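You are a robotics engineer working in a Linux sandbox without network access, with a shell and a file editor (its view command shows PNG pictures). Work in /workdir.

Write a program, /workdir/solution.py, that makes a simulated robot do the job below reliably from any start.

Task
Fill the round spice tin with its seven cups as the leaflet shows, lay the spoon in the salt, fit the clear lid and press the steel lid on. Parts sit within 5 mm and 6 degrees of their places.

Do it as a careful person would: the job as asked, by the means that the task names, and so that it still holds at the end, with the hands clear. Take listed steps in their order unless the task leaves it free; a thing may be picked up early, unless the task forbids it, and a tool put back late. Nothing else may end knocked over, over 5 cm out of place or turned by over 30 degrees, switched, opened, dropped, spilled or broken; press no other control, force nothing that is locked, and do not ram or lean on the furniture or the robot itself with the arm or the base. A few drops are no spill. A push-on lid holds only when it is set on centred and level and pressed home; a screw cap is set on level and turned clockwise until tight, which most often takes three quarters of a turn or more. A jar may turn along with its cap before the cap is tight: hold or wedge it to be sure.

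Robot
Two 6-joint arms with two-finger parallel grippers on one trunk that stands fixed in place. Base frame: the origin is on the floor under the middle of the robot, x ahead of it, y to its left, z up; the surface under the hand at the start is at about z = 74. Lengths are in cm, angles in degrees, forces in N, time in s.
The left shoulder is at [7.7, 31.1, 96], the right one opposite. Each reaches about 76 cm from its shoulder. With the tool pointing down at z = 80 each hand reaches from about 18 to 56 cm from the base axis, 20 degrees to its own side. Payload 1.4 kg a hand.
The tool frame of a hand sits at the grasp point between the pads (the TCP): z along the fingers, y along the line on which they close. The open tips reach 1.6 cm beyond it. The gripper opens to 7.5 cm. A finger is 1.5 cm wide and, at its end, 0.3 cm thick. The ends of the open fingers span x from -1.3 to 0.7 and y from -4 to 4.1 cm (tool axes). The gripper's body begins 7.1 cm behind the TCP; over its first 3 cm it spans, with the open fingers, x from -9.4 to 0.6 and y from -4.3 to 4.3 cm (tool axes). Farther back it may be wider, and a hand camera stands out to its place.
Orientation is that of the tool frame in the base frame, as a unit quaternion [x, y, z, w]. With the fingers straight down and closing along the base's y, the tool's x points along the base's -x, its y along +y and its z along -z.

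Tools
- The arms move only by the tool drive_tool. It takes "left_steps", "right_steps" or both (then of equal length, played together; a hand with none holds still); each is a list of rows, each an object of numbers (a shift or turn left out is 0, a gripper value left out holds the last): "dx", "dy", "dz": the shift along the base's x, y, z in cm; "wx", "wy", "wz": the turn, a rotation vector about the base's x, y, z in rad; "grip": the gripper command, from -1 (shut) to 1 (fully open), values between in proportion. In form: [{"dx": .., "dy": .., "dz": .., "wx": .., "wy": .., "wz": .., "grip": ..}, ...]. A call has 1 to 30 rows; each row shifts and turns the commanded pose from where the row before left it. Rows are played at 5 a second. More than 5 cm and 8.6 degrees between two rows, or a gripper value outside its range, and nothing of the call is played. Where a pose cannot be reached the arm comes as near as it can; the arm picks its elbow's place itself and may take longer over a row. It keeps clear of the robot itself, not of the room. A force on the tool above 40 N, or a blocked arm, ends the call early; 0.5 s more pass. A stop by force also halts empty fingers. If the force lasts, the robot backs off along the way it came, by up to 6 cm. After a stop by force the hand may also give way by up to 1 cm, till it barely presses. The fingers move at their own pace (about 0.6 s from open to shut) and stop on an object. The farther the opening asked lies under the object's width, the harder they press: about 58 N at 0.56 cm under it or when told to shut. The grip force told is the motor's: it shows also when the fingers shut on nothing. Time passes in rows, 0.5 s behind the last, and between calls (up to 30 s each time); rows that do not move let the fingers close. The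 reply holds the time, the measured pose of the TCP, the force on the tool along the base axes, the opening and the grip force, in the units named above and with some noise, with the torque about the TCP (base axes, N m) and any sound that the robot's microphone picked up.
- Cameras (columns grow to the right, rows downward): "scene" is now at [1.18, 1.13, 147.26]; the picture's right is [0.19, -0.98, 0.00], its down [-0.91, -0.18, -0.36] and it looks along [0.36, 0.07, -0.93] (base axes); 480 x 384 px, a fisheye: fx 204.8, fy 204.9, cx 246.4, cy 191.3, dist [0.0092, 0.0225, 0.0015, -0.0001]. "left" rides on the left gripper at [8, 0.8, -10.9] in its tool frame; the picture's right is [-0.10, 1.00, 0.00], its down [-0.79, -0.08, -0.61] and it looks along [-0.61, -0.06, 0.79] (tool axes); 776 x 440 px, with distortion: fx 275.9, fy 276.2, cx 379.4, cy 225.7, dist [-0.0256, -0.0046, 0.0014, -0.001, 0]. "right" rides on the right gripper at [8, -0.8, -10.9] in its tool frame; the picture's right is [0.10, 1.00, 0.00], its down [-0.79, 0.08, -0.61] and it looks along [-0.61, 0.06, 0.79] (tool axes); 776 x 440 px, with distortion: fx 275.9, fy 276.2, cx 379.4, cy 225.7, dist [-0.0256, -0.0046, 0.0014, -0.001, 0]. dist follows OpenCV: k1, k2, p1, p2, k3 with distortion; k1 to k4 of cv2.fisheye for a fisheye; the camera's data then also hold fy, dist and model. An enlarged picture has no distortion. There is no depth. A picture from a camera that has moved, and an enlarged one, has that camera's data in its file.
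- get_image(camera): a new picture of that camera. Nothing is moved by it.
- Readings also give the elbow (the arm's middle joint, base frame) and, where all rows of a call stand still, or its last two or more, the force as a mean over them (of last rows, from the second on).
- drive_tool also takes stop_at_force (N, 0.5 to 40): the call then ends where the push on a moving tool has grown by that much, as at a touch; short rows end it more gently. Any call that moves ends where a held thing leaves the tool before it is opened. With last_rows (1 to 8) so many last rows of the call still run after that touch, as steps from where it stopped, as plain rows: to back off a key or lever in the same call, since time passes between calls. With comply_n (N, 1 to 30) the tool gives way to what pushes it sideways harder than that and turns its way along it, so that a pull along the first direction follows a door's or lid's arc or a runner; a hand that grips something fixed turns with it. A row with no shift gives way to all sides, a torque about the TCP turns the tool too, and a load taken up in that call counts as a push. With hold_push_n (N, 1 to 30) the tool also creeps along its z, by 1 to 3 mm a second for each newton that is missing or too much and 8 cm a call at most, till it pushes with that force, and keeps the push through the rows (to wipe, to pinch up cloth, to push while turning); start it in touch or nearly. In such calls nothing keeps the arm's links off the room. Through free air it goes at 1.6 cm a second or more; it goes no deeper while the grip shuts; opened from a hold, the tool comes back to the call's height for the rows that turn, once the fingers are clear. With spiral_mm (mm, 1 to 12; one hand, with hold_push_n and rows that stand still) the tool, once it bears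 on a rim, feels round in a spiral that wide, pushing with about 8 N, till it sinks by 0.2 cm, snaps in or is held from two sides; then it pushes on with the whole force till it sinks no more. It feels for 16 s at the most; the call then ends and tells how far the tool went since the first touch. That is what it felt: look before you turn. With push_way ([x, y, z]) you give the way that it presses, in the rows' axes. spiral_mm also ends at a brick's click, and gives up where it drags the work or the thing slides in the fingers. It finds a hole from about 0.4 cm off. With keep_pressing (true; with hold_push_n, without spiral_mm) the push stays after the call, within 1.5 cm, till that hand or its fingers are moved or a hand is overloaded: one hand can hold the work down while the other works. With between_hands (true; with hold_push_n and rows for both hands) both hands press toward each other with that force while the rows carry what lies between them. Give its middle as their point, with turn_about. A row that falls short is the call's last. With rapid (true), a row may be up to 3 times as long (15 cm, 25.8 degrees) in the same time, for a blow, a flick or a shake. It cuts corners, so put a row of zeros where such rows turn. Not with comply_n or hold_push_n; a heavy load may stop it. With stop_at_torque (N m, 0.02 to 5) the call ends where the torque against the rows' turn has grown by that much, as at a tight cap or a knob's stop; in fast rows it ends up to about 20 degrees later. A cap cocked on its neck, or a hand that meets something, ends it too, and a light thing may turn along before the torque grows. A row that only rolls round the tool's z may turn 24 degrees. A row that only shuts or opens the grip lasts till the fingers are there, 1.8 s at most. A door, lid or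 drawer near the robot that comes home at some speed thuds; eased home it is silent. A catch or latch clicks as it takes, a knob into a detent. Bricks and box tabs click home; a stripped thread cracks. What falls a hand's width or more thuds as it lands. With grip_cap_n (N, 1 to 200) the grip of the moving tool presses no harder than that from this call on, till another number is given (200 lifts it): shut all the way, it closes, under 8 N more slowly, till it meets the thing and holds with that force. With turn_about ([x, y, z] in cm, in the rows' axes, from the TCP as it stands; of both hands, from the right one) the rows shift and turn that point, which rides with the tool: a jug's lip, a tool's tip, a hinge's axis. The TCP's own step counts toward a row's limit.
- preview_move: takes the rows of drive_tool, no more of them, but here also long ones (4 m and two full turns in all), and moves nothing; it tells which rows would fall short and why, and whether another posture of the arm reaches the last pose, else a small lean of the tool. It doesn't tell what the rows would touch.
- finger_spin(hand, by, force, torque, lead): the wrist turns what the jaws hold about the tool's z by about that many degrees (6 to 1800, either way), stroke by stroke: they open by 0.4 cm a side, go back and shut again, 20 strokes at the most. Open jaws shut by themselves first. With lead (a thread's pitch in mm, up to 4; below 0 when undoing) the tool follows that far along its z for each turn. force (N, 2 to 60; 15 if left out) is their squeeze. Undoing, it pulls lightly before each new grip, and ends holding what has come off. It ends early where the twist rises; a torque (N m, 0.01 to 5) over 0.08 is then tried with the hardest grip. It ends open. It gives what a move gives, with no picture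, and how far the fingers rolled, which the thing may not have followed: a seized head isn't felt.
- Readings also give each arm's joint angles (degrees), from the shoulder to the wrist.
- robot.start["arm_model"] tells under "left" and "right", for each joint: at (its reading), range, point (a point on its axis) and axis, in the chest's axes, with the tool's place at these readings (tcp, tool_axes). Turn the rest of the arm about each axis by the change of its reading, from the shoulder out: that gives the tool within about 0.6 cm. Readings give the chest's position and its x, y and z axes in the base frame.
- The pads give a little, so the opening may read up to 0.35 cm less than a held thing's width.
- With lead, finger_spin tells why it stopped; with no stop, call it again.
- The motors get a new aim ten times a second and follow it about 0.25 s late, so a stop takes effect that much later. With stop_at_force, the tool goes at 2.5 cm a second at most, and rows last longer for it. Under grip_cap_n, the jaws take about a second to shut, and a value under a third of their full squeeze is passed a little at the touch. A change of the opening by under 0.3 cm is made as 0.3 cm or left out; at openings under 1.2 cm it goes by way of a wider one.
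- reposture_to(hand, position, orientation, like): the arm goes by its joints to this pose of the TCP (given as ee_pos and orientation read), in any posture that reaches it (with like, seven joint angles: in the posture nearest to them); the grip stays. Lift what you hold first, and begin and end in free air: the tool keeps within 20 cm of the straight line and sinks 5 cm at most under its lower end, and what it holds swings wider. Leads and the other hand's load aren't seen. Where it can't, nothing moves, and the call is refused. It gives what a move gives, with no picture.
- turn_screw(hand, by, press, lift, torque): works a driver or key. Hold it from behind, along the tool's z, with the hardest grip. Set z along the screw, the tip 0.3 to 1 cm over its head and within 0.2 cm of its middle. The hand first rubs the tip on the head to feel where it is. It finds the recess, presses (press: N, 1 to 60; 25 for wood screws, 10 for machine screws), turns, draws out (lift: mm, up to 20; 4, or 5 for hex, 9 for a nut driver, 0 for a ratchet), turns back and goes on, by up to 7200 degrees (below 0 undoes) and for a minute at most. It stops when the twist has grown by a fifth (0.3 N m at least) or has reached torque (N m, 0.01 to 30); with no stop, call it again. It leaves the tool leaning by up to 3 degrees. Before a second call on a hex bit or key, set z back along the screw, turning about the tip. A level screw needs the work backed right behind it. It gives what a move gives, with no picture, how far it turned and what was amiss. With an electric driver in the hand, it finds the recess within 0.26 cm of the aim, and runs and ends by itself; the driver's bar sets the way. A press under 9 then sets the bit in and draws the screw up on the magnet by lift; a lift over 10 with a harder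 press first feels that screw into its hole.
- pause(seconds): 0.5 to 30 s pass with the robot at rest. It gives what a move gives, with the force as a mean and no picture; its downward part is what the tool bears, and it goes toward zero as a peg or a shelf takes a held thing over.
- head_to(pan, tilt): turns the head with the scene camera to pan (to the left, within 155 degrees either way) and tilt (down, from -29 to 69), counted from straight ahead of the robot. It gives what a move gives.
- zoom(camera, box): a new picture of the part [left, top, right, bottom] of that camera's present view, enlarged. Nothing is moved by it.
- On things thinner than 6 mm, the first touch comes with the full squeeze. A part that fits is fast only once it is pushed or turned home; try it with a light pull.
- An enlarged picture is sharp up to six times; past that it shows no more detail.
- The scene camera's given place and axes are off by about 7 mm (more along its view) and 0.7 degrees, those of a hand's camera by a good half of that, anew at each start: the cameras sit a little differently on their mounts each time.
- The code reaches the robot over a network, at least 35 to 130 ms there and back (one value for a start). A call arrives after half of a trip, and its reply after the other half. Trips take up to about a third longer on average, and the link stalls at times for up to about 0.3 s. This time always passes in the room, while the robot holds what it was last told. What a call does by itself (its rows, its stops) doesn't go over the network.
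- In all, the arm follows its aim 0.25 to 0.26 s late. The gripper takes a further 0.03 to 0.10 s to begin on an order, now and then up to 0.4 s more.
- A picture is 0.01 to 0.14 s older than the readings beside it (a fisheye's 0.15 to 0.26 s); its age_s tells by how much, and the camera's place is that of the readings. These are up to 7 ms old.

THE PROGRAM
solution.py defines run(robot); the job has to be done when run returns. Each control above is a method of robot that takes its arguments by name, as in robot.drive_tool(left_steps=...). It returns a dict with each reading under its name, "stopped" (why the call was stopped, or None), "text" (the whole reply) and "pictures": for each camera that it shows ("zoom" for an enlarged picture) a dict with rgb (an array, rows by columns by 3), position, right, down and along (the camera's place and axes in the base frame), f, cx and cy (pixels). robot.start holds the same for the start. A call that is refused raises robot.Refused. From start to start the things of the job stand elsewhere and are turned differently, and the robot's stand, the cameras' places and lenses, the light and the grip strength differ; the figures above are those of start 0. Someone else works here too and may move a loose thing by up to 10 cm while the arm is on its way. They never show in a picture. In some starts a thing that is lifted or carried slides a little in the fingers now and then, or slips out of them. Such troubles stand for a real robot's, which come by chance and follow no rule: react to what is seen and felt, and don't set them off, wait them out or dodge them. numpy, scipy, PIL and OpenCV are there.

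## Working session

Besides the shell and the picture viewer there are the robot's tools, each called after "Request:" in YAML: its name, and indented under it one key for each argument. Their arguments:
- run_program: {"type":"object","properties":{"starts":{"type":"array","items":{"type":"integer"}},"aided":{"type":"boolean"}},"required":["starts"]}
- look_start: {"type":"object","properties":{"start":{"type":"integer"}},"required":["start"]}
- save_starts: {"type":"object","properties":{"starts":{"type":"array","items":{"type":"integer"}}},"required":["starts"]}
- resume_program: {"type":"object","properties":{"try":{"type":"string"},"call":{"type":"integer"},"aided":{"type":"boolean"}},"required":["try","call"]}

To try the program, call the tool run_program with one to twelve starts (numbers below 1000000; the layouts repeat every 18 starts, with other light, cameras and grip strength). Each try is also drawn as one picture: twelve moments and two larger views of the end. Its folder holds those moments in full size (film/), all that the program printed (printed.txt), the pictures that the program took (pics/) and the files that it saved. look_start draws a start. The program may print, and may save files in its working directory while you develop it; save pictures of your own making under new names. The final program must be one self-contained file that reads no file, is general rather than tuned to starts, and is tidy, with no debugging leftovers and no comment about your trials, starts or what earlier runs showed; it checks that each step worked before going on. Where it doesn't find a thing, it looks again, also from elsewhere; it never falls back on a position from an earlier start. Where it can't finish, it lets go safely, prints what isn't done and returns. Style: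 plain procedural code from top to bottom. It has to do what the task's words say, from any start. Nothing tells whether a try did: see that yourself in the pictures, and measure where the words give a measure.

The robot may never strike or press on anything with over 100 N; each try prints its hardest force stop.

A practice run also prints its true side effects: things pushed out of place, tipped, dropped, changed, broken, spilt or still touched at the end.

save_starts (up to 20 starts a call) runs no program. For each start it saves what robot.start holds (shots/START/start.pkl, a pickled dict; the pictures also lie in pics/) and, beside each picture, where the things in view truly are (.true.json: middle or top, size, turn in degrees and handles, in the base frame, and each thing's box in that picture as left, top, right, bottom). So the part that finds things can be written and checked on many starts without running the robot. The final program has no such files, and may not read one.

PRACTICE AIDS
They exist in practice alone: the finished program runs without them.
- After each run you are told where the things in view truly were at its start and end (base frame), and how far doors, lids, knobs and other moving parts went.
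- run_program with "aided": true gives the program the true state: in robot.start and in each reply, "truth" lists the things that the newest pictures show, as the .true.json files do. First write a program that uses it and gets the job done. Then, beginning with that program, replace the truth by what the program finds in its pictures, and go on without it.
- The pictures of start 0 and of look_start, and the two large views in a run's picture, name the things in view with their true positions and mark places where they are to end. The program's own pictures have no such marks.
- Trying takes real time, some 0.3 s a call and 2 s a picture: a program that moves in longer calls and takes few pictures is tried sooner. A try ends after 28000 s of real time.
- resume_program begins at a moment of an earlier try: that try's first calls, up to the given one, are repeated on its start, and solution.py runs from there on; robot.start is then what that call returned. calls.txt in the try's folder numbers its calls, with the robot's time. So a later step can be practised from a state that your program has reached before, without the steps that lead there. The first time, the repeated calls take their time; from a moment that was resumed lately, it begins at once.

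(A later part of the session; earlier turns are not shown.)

```bash
cd /workdir && cat src/10_base.py src/22_things.py src/30_hand.py
```

```text
"""Fill the round spice tin as its leaflet shows, lay the spoon in the salt and put both lids on.

The head camera finds the things. Every grip and every setting down is then steered by the hand's
own camera, which measures the round rims against the fingertips. Lengths are in cm.
"""
import cv2
import numpy as np
from scipy.optimize import linear_sum_assignment
from scipy.spatial.transform import Rotation

UP, ZERO = np.array([0.0, 0.0, 1.0]), np.zeros(3)
HANDS = ("left", "right")
TABLE_Z = 74.0
SURVEY_X, SURVEY_Y = (12, 84), (-88, 56)

# The parts.
CUP_R, CUP_H, CUP_WALL = 2.7, 4.0, 0.14
TIN_R, TIN_H, TIN_WALL, TIN_FLOOR = 8.86, 6.8, 0.11, 0.3
BOARD_HALF, BOARD_H = 14.0, 0.8
BOWL_R, HANDLE_END, HANDLE_HALF, SPOON_H = 1.05, 3.35, 0.4, 0.9
SALT_DEPTH = 1.85

# A lid's top above its lower edge, its knob above that top, and the top above the tin's rim once it is on.
LIDS = {"clear lid": {"top": 0.4, "knob": 1.7, "home": -2.1}, "steel lid": {"top": 1.35, "knob": 1.75, "home": 0.45}}
KNOB_WIDTH, SKIRT_OVERLAP = 2.0, 0.9

# Colours, as tones() gives them in a light in which the table shows as TABLE_RGB. Wood is less blue than WOOD.
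SPICE_TONES = {"salt": (4.91, -0.05, -0.02), "fennel": (4.14, -0.52, -0.49), "chilli": (3.69, -1.28, 0.54),
               "turmeric": (4.12, -1.78, -0.67), "cumin": (3.72, -0.62, -0.04),
               "coriander": (4.34, -0.54, -0.15), "mustard": (3.34, -0.09, 0.03)}
TABLE_RGB, WOOD = np.float32([99, 78, 56]), -0.33

# The leaflet: the salt first, in the middle; then the ring, by bearing from straight ahead.
RING_R = 5.73
RING = {"fennel": 120, "chilli": 60, "turmeric": 0, "cumin": 300, "coriander": 240, "mustard": 180}
CUPS = ("salt",) + tuple(RING)
SPOON_BEARING = -90

# A finger, in tool axes: its straight edge, its end, and how it widens and thickens from there.
EDGE_X, END_Z, END_WIDTH, END_THICK, WIDENS, THICKENS = 0.7, 1.6, 1.07, 0.3, 0.89, 0.17
OPEN, SPREAD = 7.5, 3.95

# Moving and looking. SLACK: how far each joint, in degrees, trails its command by friction.
HIGH = 89.0
TRUNK_X, TRUNK_H = 15.0, 12.0
SLACK = np.array([0.17, 0.35, 0.1, 0.12, 0.17, 0.2])
STILL = {"dx": 0.0}
HEAD_POSES = ((-3, 56), (12, 50), (-18, 62))


# ---------------------------------------------------------------- geometry

def unit(v):
    v = np.asarray(v, float)
    return v / np.maximum(np.linalg.norm(v, axis=-1, keepdims=True), 1e-12)


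def dot(a, b):
    return (a * b).sum(-1)


def size(v):
    return float(np.linalg.norm(v))


def turn(vector):
    return Rotation.from_rotvec(vector).as_matrix()


def turn_vector(rot):
    return Rotation.from_matrix(rot).as_rotvec()


def angle(a, b):
    return float(np.degrees(np.arccos(np.clip(unit(a) @ unit(b), -1, 1))))


def swing(a, b):
    """The least turn that takes direction a to direction b."""
    return turn(unit(np.cross(a, b)) * np.radians(angle(a, b)))


def heading(degrees):
    a = np.radians(degrees)
    return np.stack([np.cos(a), np.sin(a), 0 * a], -1)


def spin(degrees):
    return turn(np.radians(degrees) * UP)


def bearing(v):
    return float(np.degrees(np.arctan2(v[1], v[0])))


def wrap(degrees):
    return (degrees + 180) % 360 - 180


def level(v):
    return np.asarray(v) * [1, 1, 0]


def basis(normal):
    u = unit(np.cross([0.0, 1.0, 0.0], normal))
    return u, np.cross(normal, u)


def circle(centre, normal, radius, count):
    a = np.arange(count)[:, None] * 2 * np.pi / count
    u, v = basis(normal)
    return centre[..., None, :] + radius * (np.cos(a) * u[..., None, :] + np.sin(a) * v[..., None, :])


def tool_turn(yaw, pitch):
    """The tool pointing down with its camera behind, then pitched ahead and turned to this heading."""
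    ahead, c, s = heading(yaw), np.cos(np.radians(pitch)), np.sin(np.radians(pitch))
    return np.stack([-c * ahead - s * UP, np.cross(UP, ahead), s * ahead - c * UP], -1)


def climb(score, limits):
    """The best point within +-limits, by a random search that narrows."""
    rng = np.random.default_rng(0)
    x = rng.uniform(-1, 1, (12000, len(limits))) * limits
    x = x[np.argsort(-score(x))[:24]]
    for spread in np.geomspace(0.15, 0.007, 14):
        y = x[:, None] + rng.normal(size=(len(x), 30, len(limits))) * limits * spread
        y[:, 0] = x
        s = score(y.reshape(-1, len(limits))).reshape(len(x), -1)
        x = y[np.arange(len(x)), s.argmax(1)]
    return x[s.max(1).argmax()]


# ---------------------------------------------------------------- the arms

def read_arm(model, chest):
    """An arm's six moving joints and the lengths of its links."""
    used = [0, 1, 3, 4, 5, 6]
    arm = {key: np.array(model[key], float)[used] for key in ("at", "range", "point", "axis")}
    arm.update(point=arm["point"] + chest, axis=unit(arm["axis"]), home=np.array(model["tcp"]) + chest,
               home_rot=Rotation.from_matrix(np.array(model["tool_axes"]).T).as_matrix())
    tcp, rot, points = forward(arm, [0, 0, 90, 0, 90, 0])
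    wrist = np.array([points[4][0], points[4][1], points[5][2]])
    fore = points[3] - points[2]
    arm.update(shoulder=np.array([*points[0][:2], points[1][2]]), stand_off=points[1][0] - points[0][0],
               upper=size(points[2] - points[1]), fore=size(fore), crank=np.arctan2(fore[2], fore[0]),
               link=wrist[0] - points[3][0], wrist=rot.T @ (wrist - tcp), sense=np.sign(arm["axis"][0][2]))
    return arm


def forward(arm, angles):
    """The tool's position and turn at these joint angles, and a point on each joint's axis."""
    rot, shift, points = np.eye(3), np.zeros(3), []
    for point, axis, at, q in zip(arm["point"], arm["axis"], arm["at"], angles):
        points.append(rot @ point + shift)
        step = turn(rot @ axis * np.radians(q - at))
        rot, shift = step @ rot, step @ (shift - points[-1]) + points[-1]
    return rot @ arm["home"] + shift, rot @ arm["home_rot"], points


def inverse(arm, pos, rot):
    """Joint angles for poses, and the room left to the nearest limit (below 0: out of reach)."""
    wrist = pos + rot @ arm["wrist"] - arm["shoulder"]
    out, z = unit(level(wrist)), rot[..., 2]
    dip = np.arctan2(-z[..., 2], dot(z, out))
    x = dot(wrist, out) - arm["stand_off"] - arm["link"] * np.cos(dip)
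    h = wrist[..., 2] + arm["link"] * np.sin(dip)
    a, b, span = arm["upper"], arm["fore"], np.hypot(x, h)
    bend = np.arccos(np.clip((span ** 2 - a * a - b * b) / (2 * a * b), -1, 1))
    lean = np.arctan2(x, h) - np.arctan2(b * np.sin(bend), a + b * np.cos(bend))
    elbow = bend + arm["crank"]
    under = -np.sin(dip)[..., None] * out - np.cos(dip)[..., None] * UP
    q = np.stack([arm["sense"] * np.arctan2(out[..., 1], out[..., 0]), lean, elbow,
                  dip - lean - elbow + np.pi / 2,
                  np.pi / 2 - arm["sense"] * np.arcsin(np.clip(dot(z, np.cross(UP, out)), -1, 1)),
                  arm["sense"] * np.arctan2(-dot(rot[..., 1], under), dot(rot[..., 0], under))], -1)
    q = np.degrees(q)
    room = np.minimum(q - arm["range"][:, 0], arm["range"][:, 1] - q).min(-1)
    return q, np.minimum(room, 6 * (a + b - span))


# ---------------------------------------------------------------- things
# A thing is a dict with its "outline", its "centre" (the middle of its top) and its turn "rot".

def polygon(corners, spacing):
    corners = np.array(corners, float)
    return np.concatenate([line(a, b, int(size(b - a) / spacing) + 1) for a, b in zip(corners, corners[1:])])


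def new_kind(outline, least, least_held=0, slides=None, turns=(1, 1, 0), seen_from=None):
    """least, least_held: the share of the outline that a picture must bear out. slides: how far the
    thing may move in the fingers, along and about its axes. turns: how well a turn about each axis
    shows. seen_from: gives the outline for a camera's place, where it depends on that."""
    return {"outline": outline, "least": least, "least_held": least_held, "slides": np.array(slides),
            "turns": np.array(turns), "seen_from": seen_from, "pivot": ZERO}


HANDLE = polygon([[BOWL_R, -HANDLE_HALF, 0], [HANDLE_END, -HANDLE_HALF, 0],
                  [HANDLE_END, HANDLE_HALF, 0], [BOWL_R, HANDLE_HALF, 0]], 0.1)
FOOT = polygon([[HANDLE_END, y * HANDLE_HALF, z * SPOON_H] for y, z in ((-1, 0), (-1, -1), (1, -1), (1, 0))], 0.12)
BOWL = np.concatenate([ring(z * UP, UP, r, 0, 40) for r, z in ((BOWL_R + 0.01, 0), (0.91, -0.62), (0.56, -SPOON_H))])
DISC, BEVEL, SKIRT = ring(ZERO, UP, 8.74, 0, 130), ring(-0.33 * UP, UP, 9.06, 0, 130), ring(-1.33 * UP, UP, 9.06, 0, 70)
ON_SIDE = turn([0, np.pi / 2, 0])


def spoon_from(eye):
    """The spoon's top and, from near by, as much of the bowl's silhouette and the foot as its handle lets show."""
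    if size(eye) > 40:
        return np.r_[ring(ZERO, UP, BOWL_R - 0.04, 0.1, 28), HANDLE]
    bowl = BOWL[:, 0]
    flat = (bowl - eye) @ np.transpose(basis(unit(eye))) / ((eye - bowl) @ unit(eye))[:, None]
    hull = bowl[cv2.convexHull(np.float32(flat), returnPoints=False)[:, 0]]
    below = np.r_[polygon(np.r_[hull, hull[:1]], 0.15), FOOT]
    x, y, z = below[:, 0].T
    share = z / np.minimum(z - eye[2], -0.1)
    x, y = x + share * (eye[0] - x), y + share * (eye[1] - y)
    covered = (z > -0.05) | (x > 0) & (x < HANDLE_END) & (np.abs(y) < HANDLE_HALF + 0.05)
    return np.r_[ring(ZERO, UP, BOWL_R - 0.04, 0.1, 64), HANDLE, below[~covered]]


def steel_lid_from(eye):
    """The lid's top, and its bevel and skirt where they face the camera."""
    return np.concatenate([DISC] + [edge[dot(unit(level(edge[:, 0])) + slope * UP, eye - edge[:, 0]) >= 0]
                                    for edge, slope in ((BEVEL, 0.6), (SKIRT, -0.2))])


def lying_cup_from(eye):
    """The silhouette of a cup on its side, with the whole of an end that faces the camera."""
    eye, radius, half = eye @ ON_SIDE, CUP_R - CUP_WALL, CUP_H / 2 * UP
    ends = [ring(end, UP, radius) for end in (half, -half)]
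    ends = [end[(dot(level(end[:, 0]), eye) > radius ** 2) | (eye[2] / end[0, 0, 2] > 1)] for end in ends]
    aside = np.degrees(np.arccos(min(radius / size(level(eye)), 1))) * np.array([-1, 1])
    sides = [line(side - half, side + half, 12) for side in radius * heading(bearing(eye) + aside)]
    return moved(np.concatenate(ends + sides), ON_SIDE, ZERO)


KINDS = {
    "cup": new_kind(ring(ZERO, UP, CUP_R - CUP_WALL / 2, CUP_WALL, 60), 0.55, 0.7, (0.8, 0.2, 0.8, 5, 14, 0)),
    "lying cup": new_kind(lying_cup_from(20 * UP), 0.38, 0.5, (0.8, 0.2, 0.8, 0, 14, 5), (0, 0.4, 1), lying_cup_from),
    "tin": new_kind(ring(ZERO, UP, TIN_R - TIN_WALL / 2, TIN_WALL, 150), 0.33),
    "clear lid": new_kind(ring(ZERO, UP, 8.22, 0.46, 120), 0.5, 0.5, (0.8, 0.4, 0.8, 5, 10, 0)),
    "steel lid": new_kind(np.r_[DISC, BEVEL, SKIRT], 0.5, 0.5, (0.8, 0.4, 0.8, 5, 10, 0), seen_from=steel_lid_from),
    "board": new_kind(polygon(BOARD_HALF * np.sqrt(2) * heading(np.arange(45, 406, 90)), 1.4), 0.3),
    "spoon": new_kind(np.r_[BOWL, HANDLE, FOOT], 0.42, 0.5, (0.9, 0.2, 0.6, 10, 12, 0), (0.4, 0.4, 1), spoon_from)}


def new_thing(kind, centre, rot=np.eye(3)):
    return dict(KINDS[kind], centre=np.array(centre, float), rot=rot)


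def outline_of(thing):
    return moved(thing["outline"], thing["rot"], thing["centre"])


def tilt_of(thing):
    return angle(thing["rot"][:, 2], UP)


def around(thing, limits):
    """Points that a picture must hold to show a thing anywhere within these limits."""
    points = thing["outline"][::3, 0]
    reach = np.add(limits[:3], 0.4 + np.abs(points).max() * np.radians(limits[5]))
    corners = reach * [[x, y, z] for x in (-1, 1) for y in (-1, 1) for z in (-0.7, 0.7)]
    return thing["centre"] + (points[:, None] + corners).reshape(-1, 3) @ thing["rot"].T


def fit_thing(view, thing, limits, hidden=None):
    """The thing as the picture shows it, within limits along its own axes and about its pivot.
    hidden tells which points to leave out."""
    view, pivot = cropped(view, around(thing, limits)), thing["pivot"]
    eye = (view["eye"] - thing["centre"]) @ thing["rot"]
    outline = thing["seen_from"](eye) if thing["seen_from"] else thing["outline"]
    if hidden:
        outline = outline[~hidden(thing["centre"] + outline[:, 0] @ thing["rot"].T)]
    view.update(eye=eye - pivot, axes=view["axes"] @ thing["rot"])
    rot, shift, cover = fit_outline(view, moved(outline, np.eye(3), -pivot), limits)
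    return dict(thing, centre=thing["centre"] + thing["rot"] @ (pivot + shift - rot @ pivot), rot=thing["rot"] @ rot,
                cover=cover)


# ---------------------------------------------------------------- the hand's camera

def hand_view(w, arm, points):
    """An enlarged picture of these points by the hand's camera."""
    pos, rot = pose_of(arm)
    picture = zoom_on(w, arm["hand"], pos + rot @ arm["eye"], arm["axes"] @ rot.T, points)
    arm["rot"] = camera_axes(picture).T @ arm["axes"]
    arm["pos"] = picture["position"] - arm["rot"] @ arm["eye_as_read"]
    pos, rot = pose_of(arm)
    view = new_view(picture, pos + rot @ arm["eye"], arm["axes"] @ rot.T)
    keep(view)  #DBG
    return view


def finger_thickness(back):
    """How thick a finger is, this far back from its end."""
    return np.maximum(END_THICK + THICKENS * back, 0.42 * back - 0.2)


def finger_outline(gap):
    """The edges of both fingertips, in tool axes."""
    corners = np.array([[EDGE_X, gap / 2 + END_THICK + 1.6 * THICKENS, END_Z - 1.6],
                        [EDGE_X, gap / 2 + END_THICK, END_Z], [EDGE_X, gap / 2, END_Z],
                        [EDGE_X - END_WIDTH, gap / 2, END_Z], [EDGE_X - END_WIDTH - WIDENS, gap / 2, END_Z - 1]])
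    one = np.concatenate([line(a, b, count) for a, b, count in zip(corners, corners[1:], (10, 6, 6, 6))])
    return np.r_[one, one * [1, -1, 1]]


def sight_fingers(w, arm):
    """Find where the camera sits on the hand from the outline of the open fingertips."""
    pos, rot = pose_of(arm)
    outline = finger_outline(arm["gap"])
    points = outline[:, 0]
    view = hand_view(w, arm, pos + np.r_[points * [1, 1.35, 1] + [1.5, 0, 1], points - [1.5, 0, 1]] @ rot.T)
    view.update(eye=arm["eye_as_read"], axes=arm["axes"], tones=cv2.GaussianBlur(view["tones"], (0, 0), 1.0))
    across = unit(project(view, points + 0.01 * outline[:, 1]) - project(view, points))[:, ::-1] * [2.5, -2.5]
    arm["fingers"].append((view, points, across))

    def score(shifts):
        total = 0
        for seen, edge, out in arm["fingers"]:
            px = project(seen, edge - shifts[:, None])
            step = np.linalg.norm(sample(seen["tones"], px + out) - sample(seen["tones"], px - out), axis=-1)
            total = total + (step / (step + 0.6)).mean(1)
        return total

    shift = climb(score, [1.3, 1.3, 1.3])
    arm["eye"] = arm["eye_as_read"] + shift
    view["marks"].append((project(view, points - shift) - view["middle"], np.ones(len(points), bool)))  #DBG
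    dbg("fingers", arm["hand"], shift, score(shift[None]) / len(arm["fingers"]))  #DBG


def correct(arm, seen, known):
    """Set the hand's pose right: what seemed to lie at one pose lies at another."""
    fix = known["rot"] @ seen["rot"].T
    dbg("   fix", (known["centre"] - seen["centre"]), np.degrees(turn_vector(fix)), "cover %.2f" % seen.get("cover", 0))  #DBG
    arm["offset"] = known["centre"] + fix @ (pose_of(arm)[0] - seen["centre"]) - arm["pos"]
    arm["tilt"] = fix @ arm["tilt"]


def camera_over(arm, thing):
    """How high the hand's camera is over the plane of a thing's top."""
    pos, rot = pose_of(arm)
    return (pos + rot @ arm["eye"] - thing["centre"]) @ thing["rot"][:, 2]


def locate(w, arm, thing, reach, tilt):
    """Tie the hand's pose to a thing whose place is known. Tells whether the thing was seen; an outline
    that is fitted edge-on doesn't count, since any straight edge bears it out."""
    limits = np.r_[reach, reach, 0.7 * reach + 0.1, tilt * thing["turns"]]
    seen = fit_thing(hand_view(w, arm, around(thing, limits)), thing, limits)
    if seen["cover"] <= thing["least"] or camera_over(arm, seen) < 0.8:
        dbg("NOT SEEN", seen["cover"], seen["centre"] - thing["centre"], camera_over(arm, seen))  #DBG
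        return False
    correct(arm, seen, thing)
    return True


def tin_and_cups(w, arm):
    """The tin's rim and as much of its cups' rims as the hand's camera can see, as one thing."""
    pos, rot = pose_of(arm)
    tin, eye = w["tin"], pos + rot @ arm["eye"]
    rims = [rim_in_sight(w, cup, eye) for cup in w["cups"].values() if in_tin(w, cup["centre"])]
    ring_begun = any(apart(rim[:, 0].mean(0), tin["centre"]) > CUP_R for rim in rims if len(rim) > 15)
    return dict(tin, outline=moved(np.concatenate([outline_of(tin)] + rims), np.eye(3), -tin["centre"]), least=0.4,
                turns=np.array([1, 1, ring_begun]))


def held_thing(arm):
    pos, rot = pose_of(arm)
    return dict(arm["hold"], centre=pos + rot @ arm["hold"]["centre"], rot=rot @ arm["hold"]["rot"])


def holding(arm):
    return arm["loaded"] and abs(arm["gap"] + 0.1 - arm["hold"]["width"]) < 0.4


def behind_fingers(arm, points):
    """Which points, given in tool axes, the fingers hide from the hand's camera or all but touch."""
    rays = points + np.linspace(0, 0.6, 60)[:, None, None] * (arm["eye"] - points)
    inset, out, back = EDGE_X - rays[..., 0], np.abs(rays[..., 1]) - arm["gap"] / 2, END_Z - rays[..., 2]
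    return ((back > 0) & (inset > 0) & (inset < END_WIDTH + WIDENS * back)
            & (out > -0.1) & (out < finger_thickness(back))).any(0)


def sight_held(w, arm):
    """See how the thing lies in the fingers, if need be by a wider search. Tells whether it is there."""
    if not holding(arm):
        return False
    for limits in (arm["hold"]["slides"], 2 * arm["hold"]["slides"]):
        view = hand_view(w, arm, around(held_thing(arm), limits))
        pos, rot = pose_of(arm)
        seen = fit_thing(view, held_thing(arm), limits, lambda points: behind_fingers(arm, (points - pos) @ rot))
        dbg("   held", (seen["centre"] - pos) @ rot - arm["hold"]["centre"], np.degrees(turn_vector(arm["hold"]["rot"].T @ rot.T @ seen["rot"])), "cover %.2f" % seen["cover"], arm["gap"])  #DBG
        if seen["cover"] > seen["least_held"]:
            arm["hold"] = dict(seen, centre=(seen["centre"] - pos) @ rot, rot=rot.T @ seen["rot"])
            break
    return True
```

```bash
cd /workdir && cat src/40_plan.py src/50_handle.py; cat t73.py t79.py x15.py x16.py
```

```text
# ---------------------------------------------------------------- choosing a grip
# A hold is a thing as it lies in a hand's tool axes. A station is a place where a thing is taken or
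# set down: its "centre", the "turns" that it may have there and the fingers' "spare" opening.
# A station in or on the tin also has the thing's final "place".

def new_hold(kind, hand, width, pitch, point, yaw=0, at=ZERO, odd=0):
    """The hold with this point of the tool at a point of the thing, and the tool so pitched and turned.
    odd: how much room, in cm, it must gain to be worth choosing."""
    rot = tool_turn(yaw, pitch).T
    return dict(new_thing(kind, point - rot @ at, rot), hand=hand, width=width, pivot=at,
                odd=odd + ((pitch - 15) / 80) ** 2)


def new_station(centre, turns, spare):
    return {"centre": centre, "turns": np.reshape(turns, (-1, 3, 3)), "spare": spare}


def grip_point(pitch, inset, depth):
    """The point, in tool axes, that lies depth above the fingers' ends and inset from their straight edge."""
    return np.array([EDGE_X - inset, 0, END_Z]) + depth * UP @ tool_turn(0, pitch)


def tool_pose(hold, centre, rot):
    """The tool's pose that has a held thing at this pose."""
    tool = rot @ hold["rot"].T
    return centre - tool @ hold["centre"], tool


def any_heading(rot):
    return swing(UP, rot[:, 2]) @ np.array([spin(yaw) for yaw in range(-180, 180, 5)])


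def finger_points(gap):
    """Points on the outer faces of both fingers."""
    return np.array([[x, side * (gap / 2 + finger_thickness(back)), END_Z - back]
                     for back in (0, 0.45, 0.9, 1.3, 1.8, 2.3, 2.7, 3.1, 3.6, 4.4, 5.5, 7) for side in (-1, 1)
                     for x in np.linspace(EDGE_X, EDGE_X - max(END_WIDTH + WIDENS * back, 1.5), 3 if back < 2 else 5)])


CAMERA_POINTS = [[x, y, z] for x in (7.3, 10.1) for y in (-2, 0, 2) for z in (-13.2, -11.8, -10.4)]
BODY_POINTS = np.array([[x, y, z] for x in (-9.4, -6, -3, 0.6) for y in (-4.3, 0, 4.3) for z in (-7.1, -10, -13)]
                       + CAMERA_POINTS)


def obstacles(w, at):
    """What the hand must miss near a place: (top's centre, inner radius, outer radius, margin).
    A wall round the place counts as thick, so that no finger can straddle it."""
    within = in_tin(w, at)
    things = [(w["tin"]["centre"], TIN_R - 0.18, TIN_R, 0.1 if within else 0.8)]
    things += [(cup["centre"] + CUP_R * size(level(cup["rot"][:, 2])) * UP, CUP_R - CUP_WALL, CUP_R,
                0 if within and in_tin(w, cup["centre"]) else 0.6) for cup in w["cups"].values()]
    return [(top, inner, outer + 1.5, margin) if apart(top, at) < outer else (top, -9, outer, margin)
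            for top, inner, outer, margin in things if apart(top, at) < outer + 17]


def distance_to(beside, above, margin):
    return (np.where((beside > 0) & (above > 0), np.hypot(beside, above), np.maximum(beside, above)) - margin).min(1)


def ease(w, arm, pos, rot, hand, things):
    """How much room, in cm, each pose leaves to the things, the trunk and the ends of the arm's reach.
    The robot keeps the gripper's long side farthest off the trunk, and the camera must see past the trunk."""
    error = usual_offset(arm)
    reach = np.minimum(inverse(arm, pos - error, rot)[1], inverse(arm, pos - error + 5 * UP, rot)[1] + 3)
    result, near = (reach - 8) / 30 - 9 * (reach < 1), reach >= 1
    points = np.float32(pos[near, None] + hand @ rot[near].transpose(0, 2, 1))
    height, ahead = points[..., 2] - TABLE_Z, points[..., 0] - error[0] - TRUNK_X
    rooms = [result[near], height[:, -len(BODY_POINTS):].min(1) - BOARD_H - 1, height.min(1) + 0.4,
             distance_to(beyond_board(w, points), height - BOARD_H, -0.4),
             distance_to(ahead, height - TRUNK_H, 1.5 - np.minimum(hand[:, 0], 0) / 6) / 3,
             (ahead[:, -len(CAMERA_POINTS):].min(1) + 1.5) / 3]
    for top, inner, outer, margin in things:
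        out = np.hypot(points[..., 0] - top[0], points[..., 1] - top[1])
        rooms.append(distance_to(np.maximum(out - outer, inner - out), points[..., 2] - top[2], margin))
    result[near] = np.min(rooms, 0)
    return result


def rate(w, holds, station):
    """The station, with the room that each hold leaves in each turn, and with each hold's best turn."""
    things, rooms, best = obstacles(w, station["centre"]), [], []
    for hold in holds:
        arm, hand = w[hold["hand"]], np.r_[finger_points(hold["width"] + station["spare"]), BODY_POINTS]
        pos, rot = tool_pose(hold, station["centre"], station["turns"])
        rooms.append(ease(w, arm, pos, rot, hand, things))
        straight_wrist = rot[:, :, 1] @ np.cross(UP, unit(pos[0] - arm["shoulder"]))
        best.append(np.argmax(np.minimum(rooms[-1], 0.8) + straight_wrist / 50))
    rooms = np.array(rooms)
    return dict(station, rooms=rooms, room=np.minimum(rooms[range(len(holds)), best], 0.6), rots=station["turns"][best])


def free_stops(w, radius, height, spare):
    """Stations where a thing of this radius and height can stand clear of the others."""
    others = [(cup["centre"], CUP_R) for cup in w["cups"].values()] + [(w["tin"]["centre"], TIN_R)]
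    if w["spoon"]:
        others.append((w["spoon"]["centre"], HANDLE_END))
    return [new_station(spot + height * UP, any_heading(np.eye(3)), spare) for spot in w["spots"]
            if all(apart(spot, centre) > radius + r + 1.8 for centre, r in others)]


def best_move(holds, start, end):
    """The hold that leaves most room at both of two rated stations, with those stations and that room."""
    room = np.minimum(start["room"], end["room"])
    k = np.argmax(room + 2 * np.minimum(room, 0) - [hold["odd"] for hold in holds])
    return {"hold": holds[k], "room": room[k],
            "start": dict(start, rot=start["rots"][k]), "end": dict(end, rot=end["rots"][k])}


def plan_move(w, holds, start, end, stops):
    """The move from start to end or, if no one grip suits both, to the best stop on the way.
    Grips like one that has failed at this start count for less. A tight start is no reason for a tight end."""
    failed = [hold for hold, centre in w["failed"] if apart(centre, start["centre"]) < 1]
    start, end = rate(w, holds, start), rate(w, holds, end)
    start["room"] -= [0.4 * sum(hold["hand"] == bad["hand"] and size(hold["rot"] - bad["rot"]) < 0.3 for bad in failed)
                      for hold in holds]
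    start["room"] -= min(start["room"].max(), 0)
    move = best_move(holds, start, end)
    room = move["room"] + 0.1
    if room < min(start["room"].max(), end["room"].max(), 0.3):
        for stop in sorted(stops, key=lambda stop: apart(stop["centre"], end["centre"])):
            stop = rate(w, holds, stop)
            if holds[0]["turns"][2]:
                legs = [np.minimum(stop["rooms"], other["room"][:, None]).max(0) for other in (start, end)]
                suits = sum(np.roll(np.minimum(*legs), k) for k in range(-4, 5))
                stop = rate(w, holds, dict(stop, turns=stop["turns"][[suits.argmax()]]))
            first = best_move(holds, start, stop)
            least = np.sort([first["room"], best_move(holds, stop, end)["room"]]) @ [0.9, 0.1]
            if least > room:
                move, room = first, least + 0.03
    return move


# ---------------------------------------------------------------- taking and setting down

def pose_over(arm, station, height):
    return tool_pose(arm["hold"], station["centre"] + height * UP, station["rot"])


def too_far(arm, station):
    """Whether the stretched arm would fall clearly short of a station."""
    pos, rot = as_read(arm, *pose_over(arm, station, 0))
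    dbg("   reach", size(forward(arm, inverse(arm, pos, rot)[0])[0] - pos), inverse(arm, pos, rot)[1])  #DBG
    return size(forward(arm, inverse(arm, pos, rot)[0])[0] - pos) > 0.6


def settle(w, arm, station, height, within, look):
    """Look and set the hand right till it is at this height over a station. Gives up where that does
    no good, as when the hand pushes the thing that it steers by."""
    for looks in range(4):
        if not look(height) or too_far(arm, station):
            return False
        off = off_by(arm, *pose_over(arm, station, height))
        dbg("stage", height, off, "est", held_thing(arm)["centre"])  #DBG
        truth(w)  #DBG
        if off < 1.4 * within:
            break
        if looks and off > 0.35 + 2 * within or not go(w, arm, *pose_over(arm, station, height), within):
            return False
    return True


def approach(w, arm, station, stages, look):
    """Come down to a station in stages (height, accuracy), settling at each."""
    if too_far(arm, station):
        return False
    for height, within in stages:
        pos, rot = pose_over(arm, station, height)
        above = pos + UP * max(pose_of(arm)[0][2] - pos[2], 0)
        if not (go(w, arm, above, rot, 2 * within) and creep(w, arm, pos, rot, 0.7 + height / 5)
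                and settle(w, arm, station, height, within, look)):
            return False
    return True


def locate_nearby(w, arm, thing):
    """Tie the hand's pose anew to a thing that it has come close to, as long as the camera looks down on it."""
    return camera_over(arm, thing) < 2.5 or locate(w, arm, thing, 0.8, 4) or locate(w, arm, thing, 2.0, 8)


def look_into_tin(w, arm, rot):
    """Bring the hand over the tin, where its camera sees the whole rim, and find the tin."""
    if not travel(w, arm, w["tin"]["centre"] - rot[:, 2] * 7.5 / -rot[2, 2], rot):
        return False
    if not locate(w, arm, dict(tin_and_cups(w, arm), least=0.44), 3.5, 8):
        return False
    arm["offsets"].append(arm["offset"])
    return True


def lies_inside(w, thing):
    return in_tin(w, thing["centre"]) and thing["centre"][2] < w["tin"]["centre"][2] - 0.5


def feel_ground(w, arm, thing):
    """A small thing's picture tells its distance poorly. Touch the ground beside it with the open
    fingers, and set the hand's pose right along the line of sight."""
    pos, rot = pose_of(arm)
    sight = unit(thing["centre"] - pos - rot @ arm["eye"])
    push_down(w, arm, 2, 16)
    pos, rot = pose_of(arm)
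    tips = pos + finger_points(arm["gap"]) @ rot.T
    grounds = [TABLE_Z + BOARD_H * (beyond_board(w, tips) < edge) for edge in (-0.4, 0.4)]
    error = min(((tips[:, 2] - ground).min() for ground in grounds), key=abs)
    dbg("FELT", error, (sight * sight[2] + 0.1 * UP) / (sight[2] ** 2 + 0.1), w["reply"][arm["hand"] + "_ft_force"])  #DBG
    if abs(error) < 1.3:
        arm["offset"] = arm["offset"] - error * (sight * sight[2] + 0.1 * UP) / (sight[2] ** 2 + 0.1)
    rise(w, arm, 1.0, 0.5)


def reach_for(w, move, thing):
    """Bring the open fingers to either side of a thing. Tells whether they got there."""
    station, arm, inside = move["start"], w[move["hold"]["hand"]], lies_inside(w, thing)
    arm["hold"] = move["hold"]
    pos, rot = pose_over(arm, station, 0)
    park(w, w[arm["other"]])
    if not (look_into_tin(w, arm, rot) if inside else travel(w, arm, pos + 7 * UP, rot)):
        return False
    if len(arm["fingers"]) < 4 and arm["gap"] > OPEN - 0.3:
        sight_fingers(w, arm)
    if not (inside or locate(w, arm, thing, 3.5, 9)):
        w["in vain"].append(thing["centre"])
        return False
    set_gap(w, arm, arm["hold"]["width"] + station["spare"])
    if not approach(w, arm, station, ((4.4, 0.1), (1.7, 0.1)) if inside else ((3.5, 0.3), (1.6, 0.12)),
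                    lambda height: locate_nearby(w, arm, tin_and_cups(w, arm) if inside else thing)):
        return False
    if station.get("by_touch"):
        feel_ground(w, arm, thing)
        go(w, arm, pos + 0.6 * UP, rot, 0.08)
        creep(w, arm, pos + 0.15 * UP, rot)
    arm["offsets"].append(arm["offset"])
    creep(w, arm, pos, rot)
    if pose_of(arm)[0][2] < pos[2] - 0.45:
        go(w, arm, pos, rot, 0.1)
    miss = (pos - pose_of(arm)[0]) @ rot
    arm["hold"] = dict(arm["hold"], centre=arm["hold"]["centre"] + miss * [1, 0, 1])
    return size(miss) < 0.6


def take(w, move, thing, force):
    """Grip a thing and lift it clear. Tells whether the hand holds it."""
    arm, inside = w[move["hold"]["hand"]], lies_inside(w, thing)
    w["failed"].append((move["hold"], thing["centre"]))
    if not reach_for(w, move, thing):
        return False
    set_gap(w, arm, 0, force)
    arm.update(loaded=True, source=move["start"])
    truth(w)  #DBG
    if not (holding(arm) and rise(w, arm, 1.4) and rise(w, arm, 6 if inside else 3, 1.5)):
        return False
    truth(w)  #DBG
    w["failed"] = []
    if not inside:
        forget_sightings(arm)
    return sight_held(w, arm)


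def let_go(w, arm, station):
    """Open the fingers and draw the hand straight up."""
    if arm["loaded"]:
        arm["loaded"] = False
        set_gap(w, arm, arm["hold"]["width"] + station["spare"])
    truth(w)  #DBG
    if arm["pos"][2] < HIGH - 4:
        rise(w, arm, 1.4)
        rise(w, arm, HIGH - 3.5 - arm["pos"][2], 1.5)
    truth(w)  #DBG


def set_in_tin(w, arm, station, stages, lead=ZERO):
    """Lower the held thing to just above its place in the tin, or as near as the fingers find room.
    It comes down from a point that lies lead beside the place. Tells whether it got there."""
    def look(height):
        return locate_nearby(w, arm, tin_and_cups(w, arm)) and (height < stages[-1][0] + 0.1 or sight_held(w, arm))

    if not (look_into_tin(w, arm, pose_over(arm, station, 0)[1]) and sight_held(w, arm)):
        return False
    short, rated = max(((short, rate(w, [arm["hold"]], dict(station, centre=station["place"] + short * UP)))
                        for short in np.arange(0.15, 1.4, 0.1)),
                       key=lambda option: min(option[1]["room"][0], 0.25) - 0.1 * option[0])
    station = dict(station, centre=station["place"], rot=rated["rots"][0])
    dbg("room now", rated["room"][0], "short", short, bearing(station["rot"][:, 0]))  #DBG
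    if rated["room"][0] < -0.3 or not approach(w, arm, dict(station, centre=station["place"] + lead), stages, look):
        return False
    pos, rot = pose_over(arm, station, short)
    if creep(w, arm, pos, rot, 0.5):
        settle(w, arm, station, short, 0.08, look)
    dbg("down", pose_of(arm)[0] - pos, "est", held_thing(arm)["centre"])  #DBG
    truth(w)  #DBG
    return pose_of(arm)[0][2] - pos[2] < 0.45


def set_on_ground(w, arm, station):
    """Stand the held thing at a free spot, feeling for the ground. Tells whether it is down."""
    forget_sightings(arm)
    if travel(w, arm, *pose_over(arm, station, 2.2)) and holding(arm):
        push_down(w, arm, 2, 16)
    dbg("ground", pose_of(arm)[0] - pose_over(arm, station, 0)[0], w["reply"]["text"][:200].replace("\n", "|"))  #DBG
    truth(w)  #DBG
    return not holding(arm) or pose_of(arm)[0][2] < pose_over(arm, station, 1.7)[0][2]


def find_tin_again(w, arm):
    """Carry the load aside and look for the tin, which may have been moved. Tells how far it went."""
    before, side = w["tin"]["centre"], np.sign(arm["shoulder"][1])
    inside = [cup for cup in w["cups"].values() if in_tin(w, cup["centre"])]
    aside, rot = before + [-8, 30 * side, 10], pose_of(arm)[1]
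    rise(w, arm, max(HIGH - 2 - arm["pos"][2], 0.1))
    travel(w, arm, aside, spin(bearing(aside - arm["shoulder"]) - yaw_of(rot)) @ rot)
    survey(w)
    for cup in inside:
        cup["centre"] = cup["centre"] + w["tin"]["centre"] - before
    dbg("TIN AGAIN", w["tin"]["centre"] - before)  #DBG
    return w["tin"]["centre"] - before


def deliver(w, move, stops, put, *how):
    """Set the held thing down where the move ends; if that fails, on the roomiest free spot. Then let go."""
    arm, end = w[move["hold"]["hand"]], move["end"]
    for _ in range(2 * ("place" in end)):
        if put(w, arm, end, *how) or not holding(arm):
            return let_go(w, arm, end)
        shift = find_tin_again(w, arm)
        end = dict(end, centre=end["centre"] + shift, place=end["place"] + shift)
    if "place" in end or rate(w, [arm["hold"]], end)["room"][0] < -0.4 or not set_on_ground(w, arm, end):
        dbg("FALLBACK")  #DBG
        end = max((rate(w, [arm["hold"]], stop) for stop in stops or [move["start"]]),
                  key=lambda stop: stop["room"][0] + apart(stop["centre"], w["tin"]["centre"]) / 50)
        set_on_ground(w, arm, dict(end, rot=end["rots"][0]))
    let_go(w, arm, end)
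from t71 import *
lib.dbg=lambda *a:None
def wd(v):
    plan=full(v)
    w={'cups':{},'spoon':None,'failed':[],'in vain':[],'slides':dict.fromkeys(CUPS,0),'head_error':ZERO}
    assert find_tin(w,plan)
    return w,plan
def job(a):
    d,v=a
    T,cheat,name=v['lying']; w,plan=wd(v); find_cups(w,plan)
    st=[c for c in w['cups'].values() if apart(c['centre'],np.array(T['centre']))>4.5]
    c=find_lying_cup(w,plan,st); cups=w['dbg cups']
    b=max(cups,key=lambda c:c['cover'])
    oy=max([k['cover'] for k in cups if apart(k['centre'],b['centre'])<3 and abs(k['rot'][:,0]@b['rot'][:,0])<0.9],default=0)
    op=max([k['cover'] for k in cups if apart(k['centre'],b['centre'])>3],default=0)
    return '%s %s cover %.2f raw %.2f other yaw %.2f other place %.2f'%(d[5:],name,b['cover'],b['raw'],oy,op), np.round(b['centre']-T['centre'],1), round(wrap(2*(bearing(b['rot'][:,0])-bearing(cheat)))/2)
if __name__=='__main__':
    from multiprocessing import Pool
    J=[(d,v) for d in sorted(sum([glob.glob(f'runs/{r}_start*') for r in sys.argv[1:]],[])) for v in load(d[5:]) if 'lying' in v]
    for r in Pool(4).map(job,J): print(*r)
from t73 import *
V=load('083_start90147'); v=V[-3]
w,plan=wd(v); find_cups(w,plan)
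for n,c in w['cups'].items():
    if in_tin(w,c['centre']): continue
    z0=c['centre'][2]
    print(n,c['centre'],['%.2f'%fit_thing(plan,slid_to(plan,new_thing('cup',c['centre']),z0+dz),(0.5,0.5,0.1,15,15,0))['cover'] for dz in (-2,-1,0,1,2,3,4,5,6)])
v2=cropped(plan,np.array([[20,-15,77],[75,50,77.]]))
cv2.imwrite('/tmp/a.png',draw(v2,'',False,1300,900)[...,::-1])
def lay_down(w, name, rng):
    cup = w["cups"].pop(name)
    holds = [h for h in CUP_HOLDS if 39 < np.degrees(np.arcsin(-h["rot"][0, 2])) < 51]
    start = rate(w, holds, cup_station(w, cup["centre"], cup["rot"]))
    stops = free_stops(w, CUP_R + 0.5, 0, 2)
    best = None
    for k in range(40):
        stop = stops[rng.integers(len(stops))]
        if k < 30 and beyond_board(w, stop["centre"]) < 0 and rng.random() < 0.9: continue
        rot = spin(rng.uniform(-180, 180)) @ turn([0, 1.3, 0])
        end = rate(w, holds, dict(new_station(stop["centre"] + 3.7 * UP + 2 * level(rot[:, 2]), rot, 2)))
        move = best_move(holds, start, end)
        if best is None or move["room"] > best["room"]: best = move
        if move["room"] > 0.1: break
    if best["room"] < 0: return False
    move = best
    show_move(w, name + " cup", move)
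    w["cups"][name] = cup
    taken = take(w, move, cup, 20)
    del w["cups"][name]
    arm = w[move["hold"]["hand"]]
    if taken:
        set_on_ground(w, arm, move["end"])
    let_go(w, arm, move["end"])
    w["cheat"] = unit(level(move["end"]["rot"][:, 2]))
    return taken

def run(robot):
    w = new_world(robot)
    rng = np.random.default_rng(int(abs(w["left"]["pos"][1]) * 100))
    if not survey(w, lambda w, plan: find_cups(w, plan) and find_spoon(w, plan)): return
    for name in rng.permutation(CUPS)[:5]:
        if len(w["cups"]) < 7: break
        if not lay_down(w, name, rng):
            survey(w, find_cups_any_way); continue
        for k in range(4):
            survey(w, find_cups_any_way)
            T = {t["name"]: t for t in robot.get_image(camera="scene")["truth"]}.get(name + " cup")
            if T and T["tilt"] > 45: VIEWS[-1]["lying"] = (T, w["cheat"], name)
            dbg("TRUE", name, T and (T["centre"], T["tilt"], T["yaw"]), bearing(w["cheat"]))
            if not w["lying"]: break
            stand_up(w)
        if not T or T["tilt"] > 45: break
    clear_hands(w)
def run(robot):
    w = new_world(robot)
    survey(w, find_cups_any_way)
    n = 0
    while n < 4:
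        n += 1
        if w["lying"]: stand_up(w)
        else:
            name = first_astray(w)
            move_cup(w, name)
        survey(w, find_cups_any_way)
    clear_hands(w)
```

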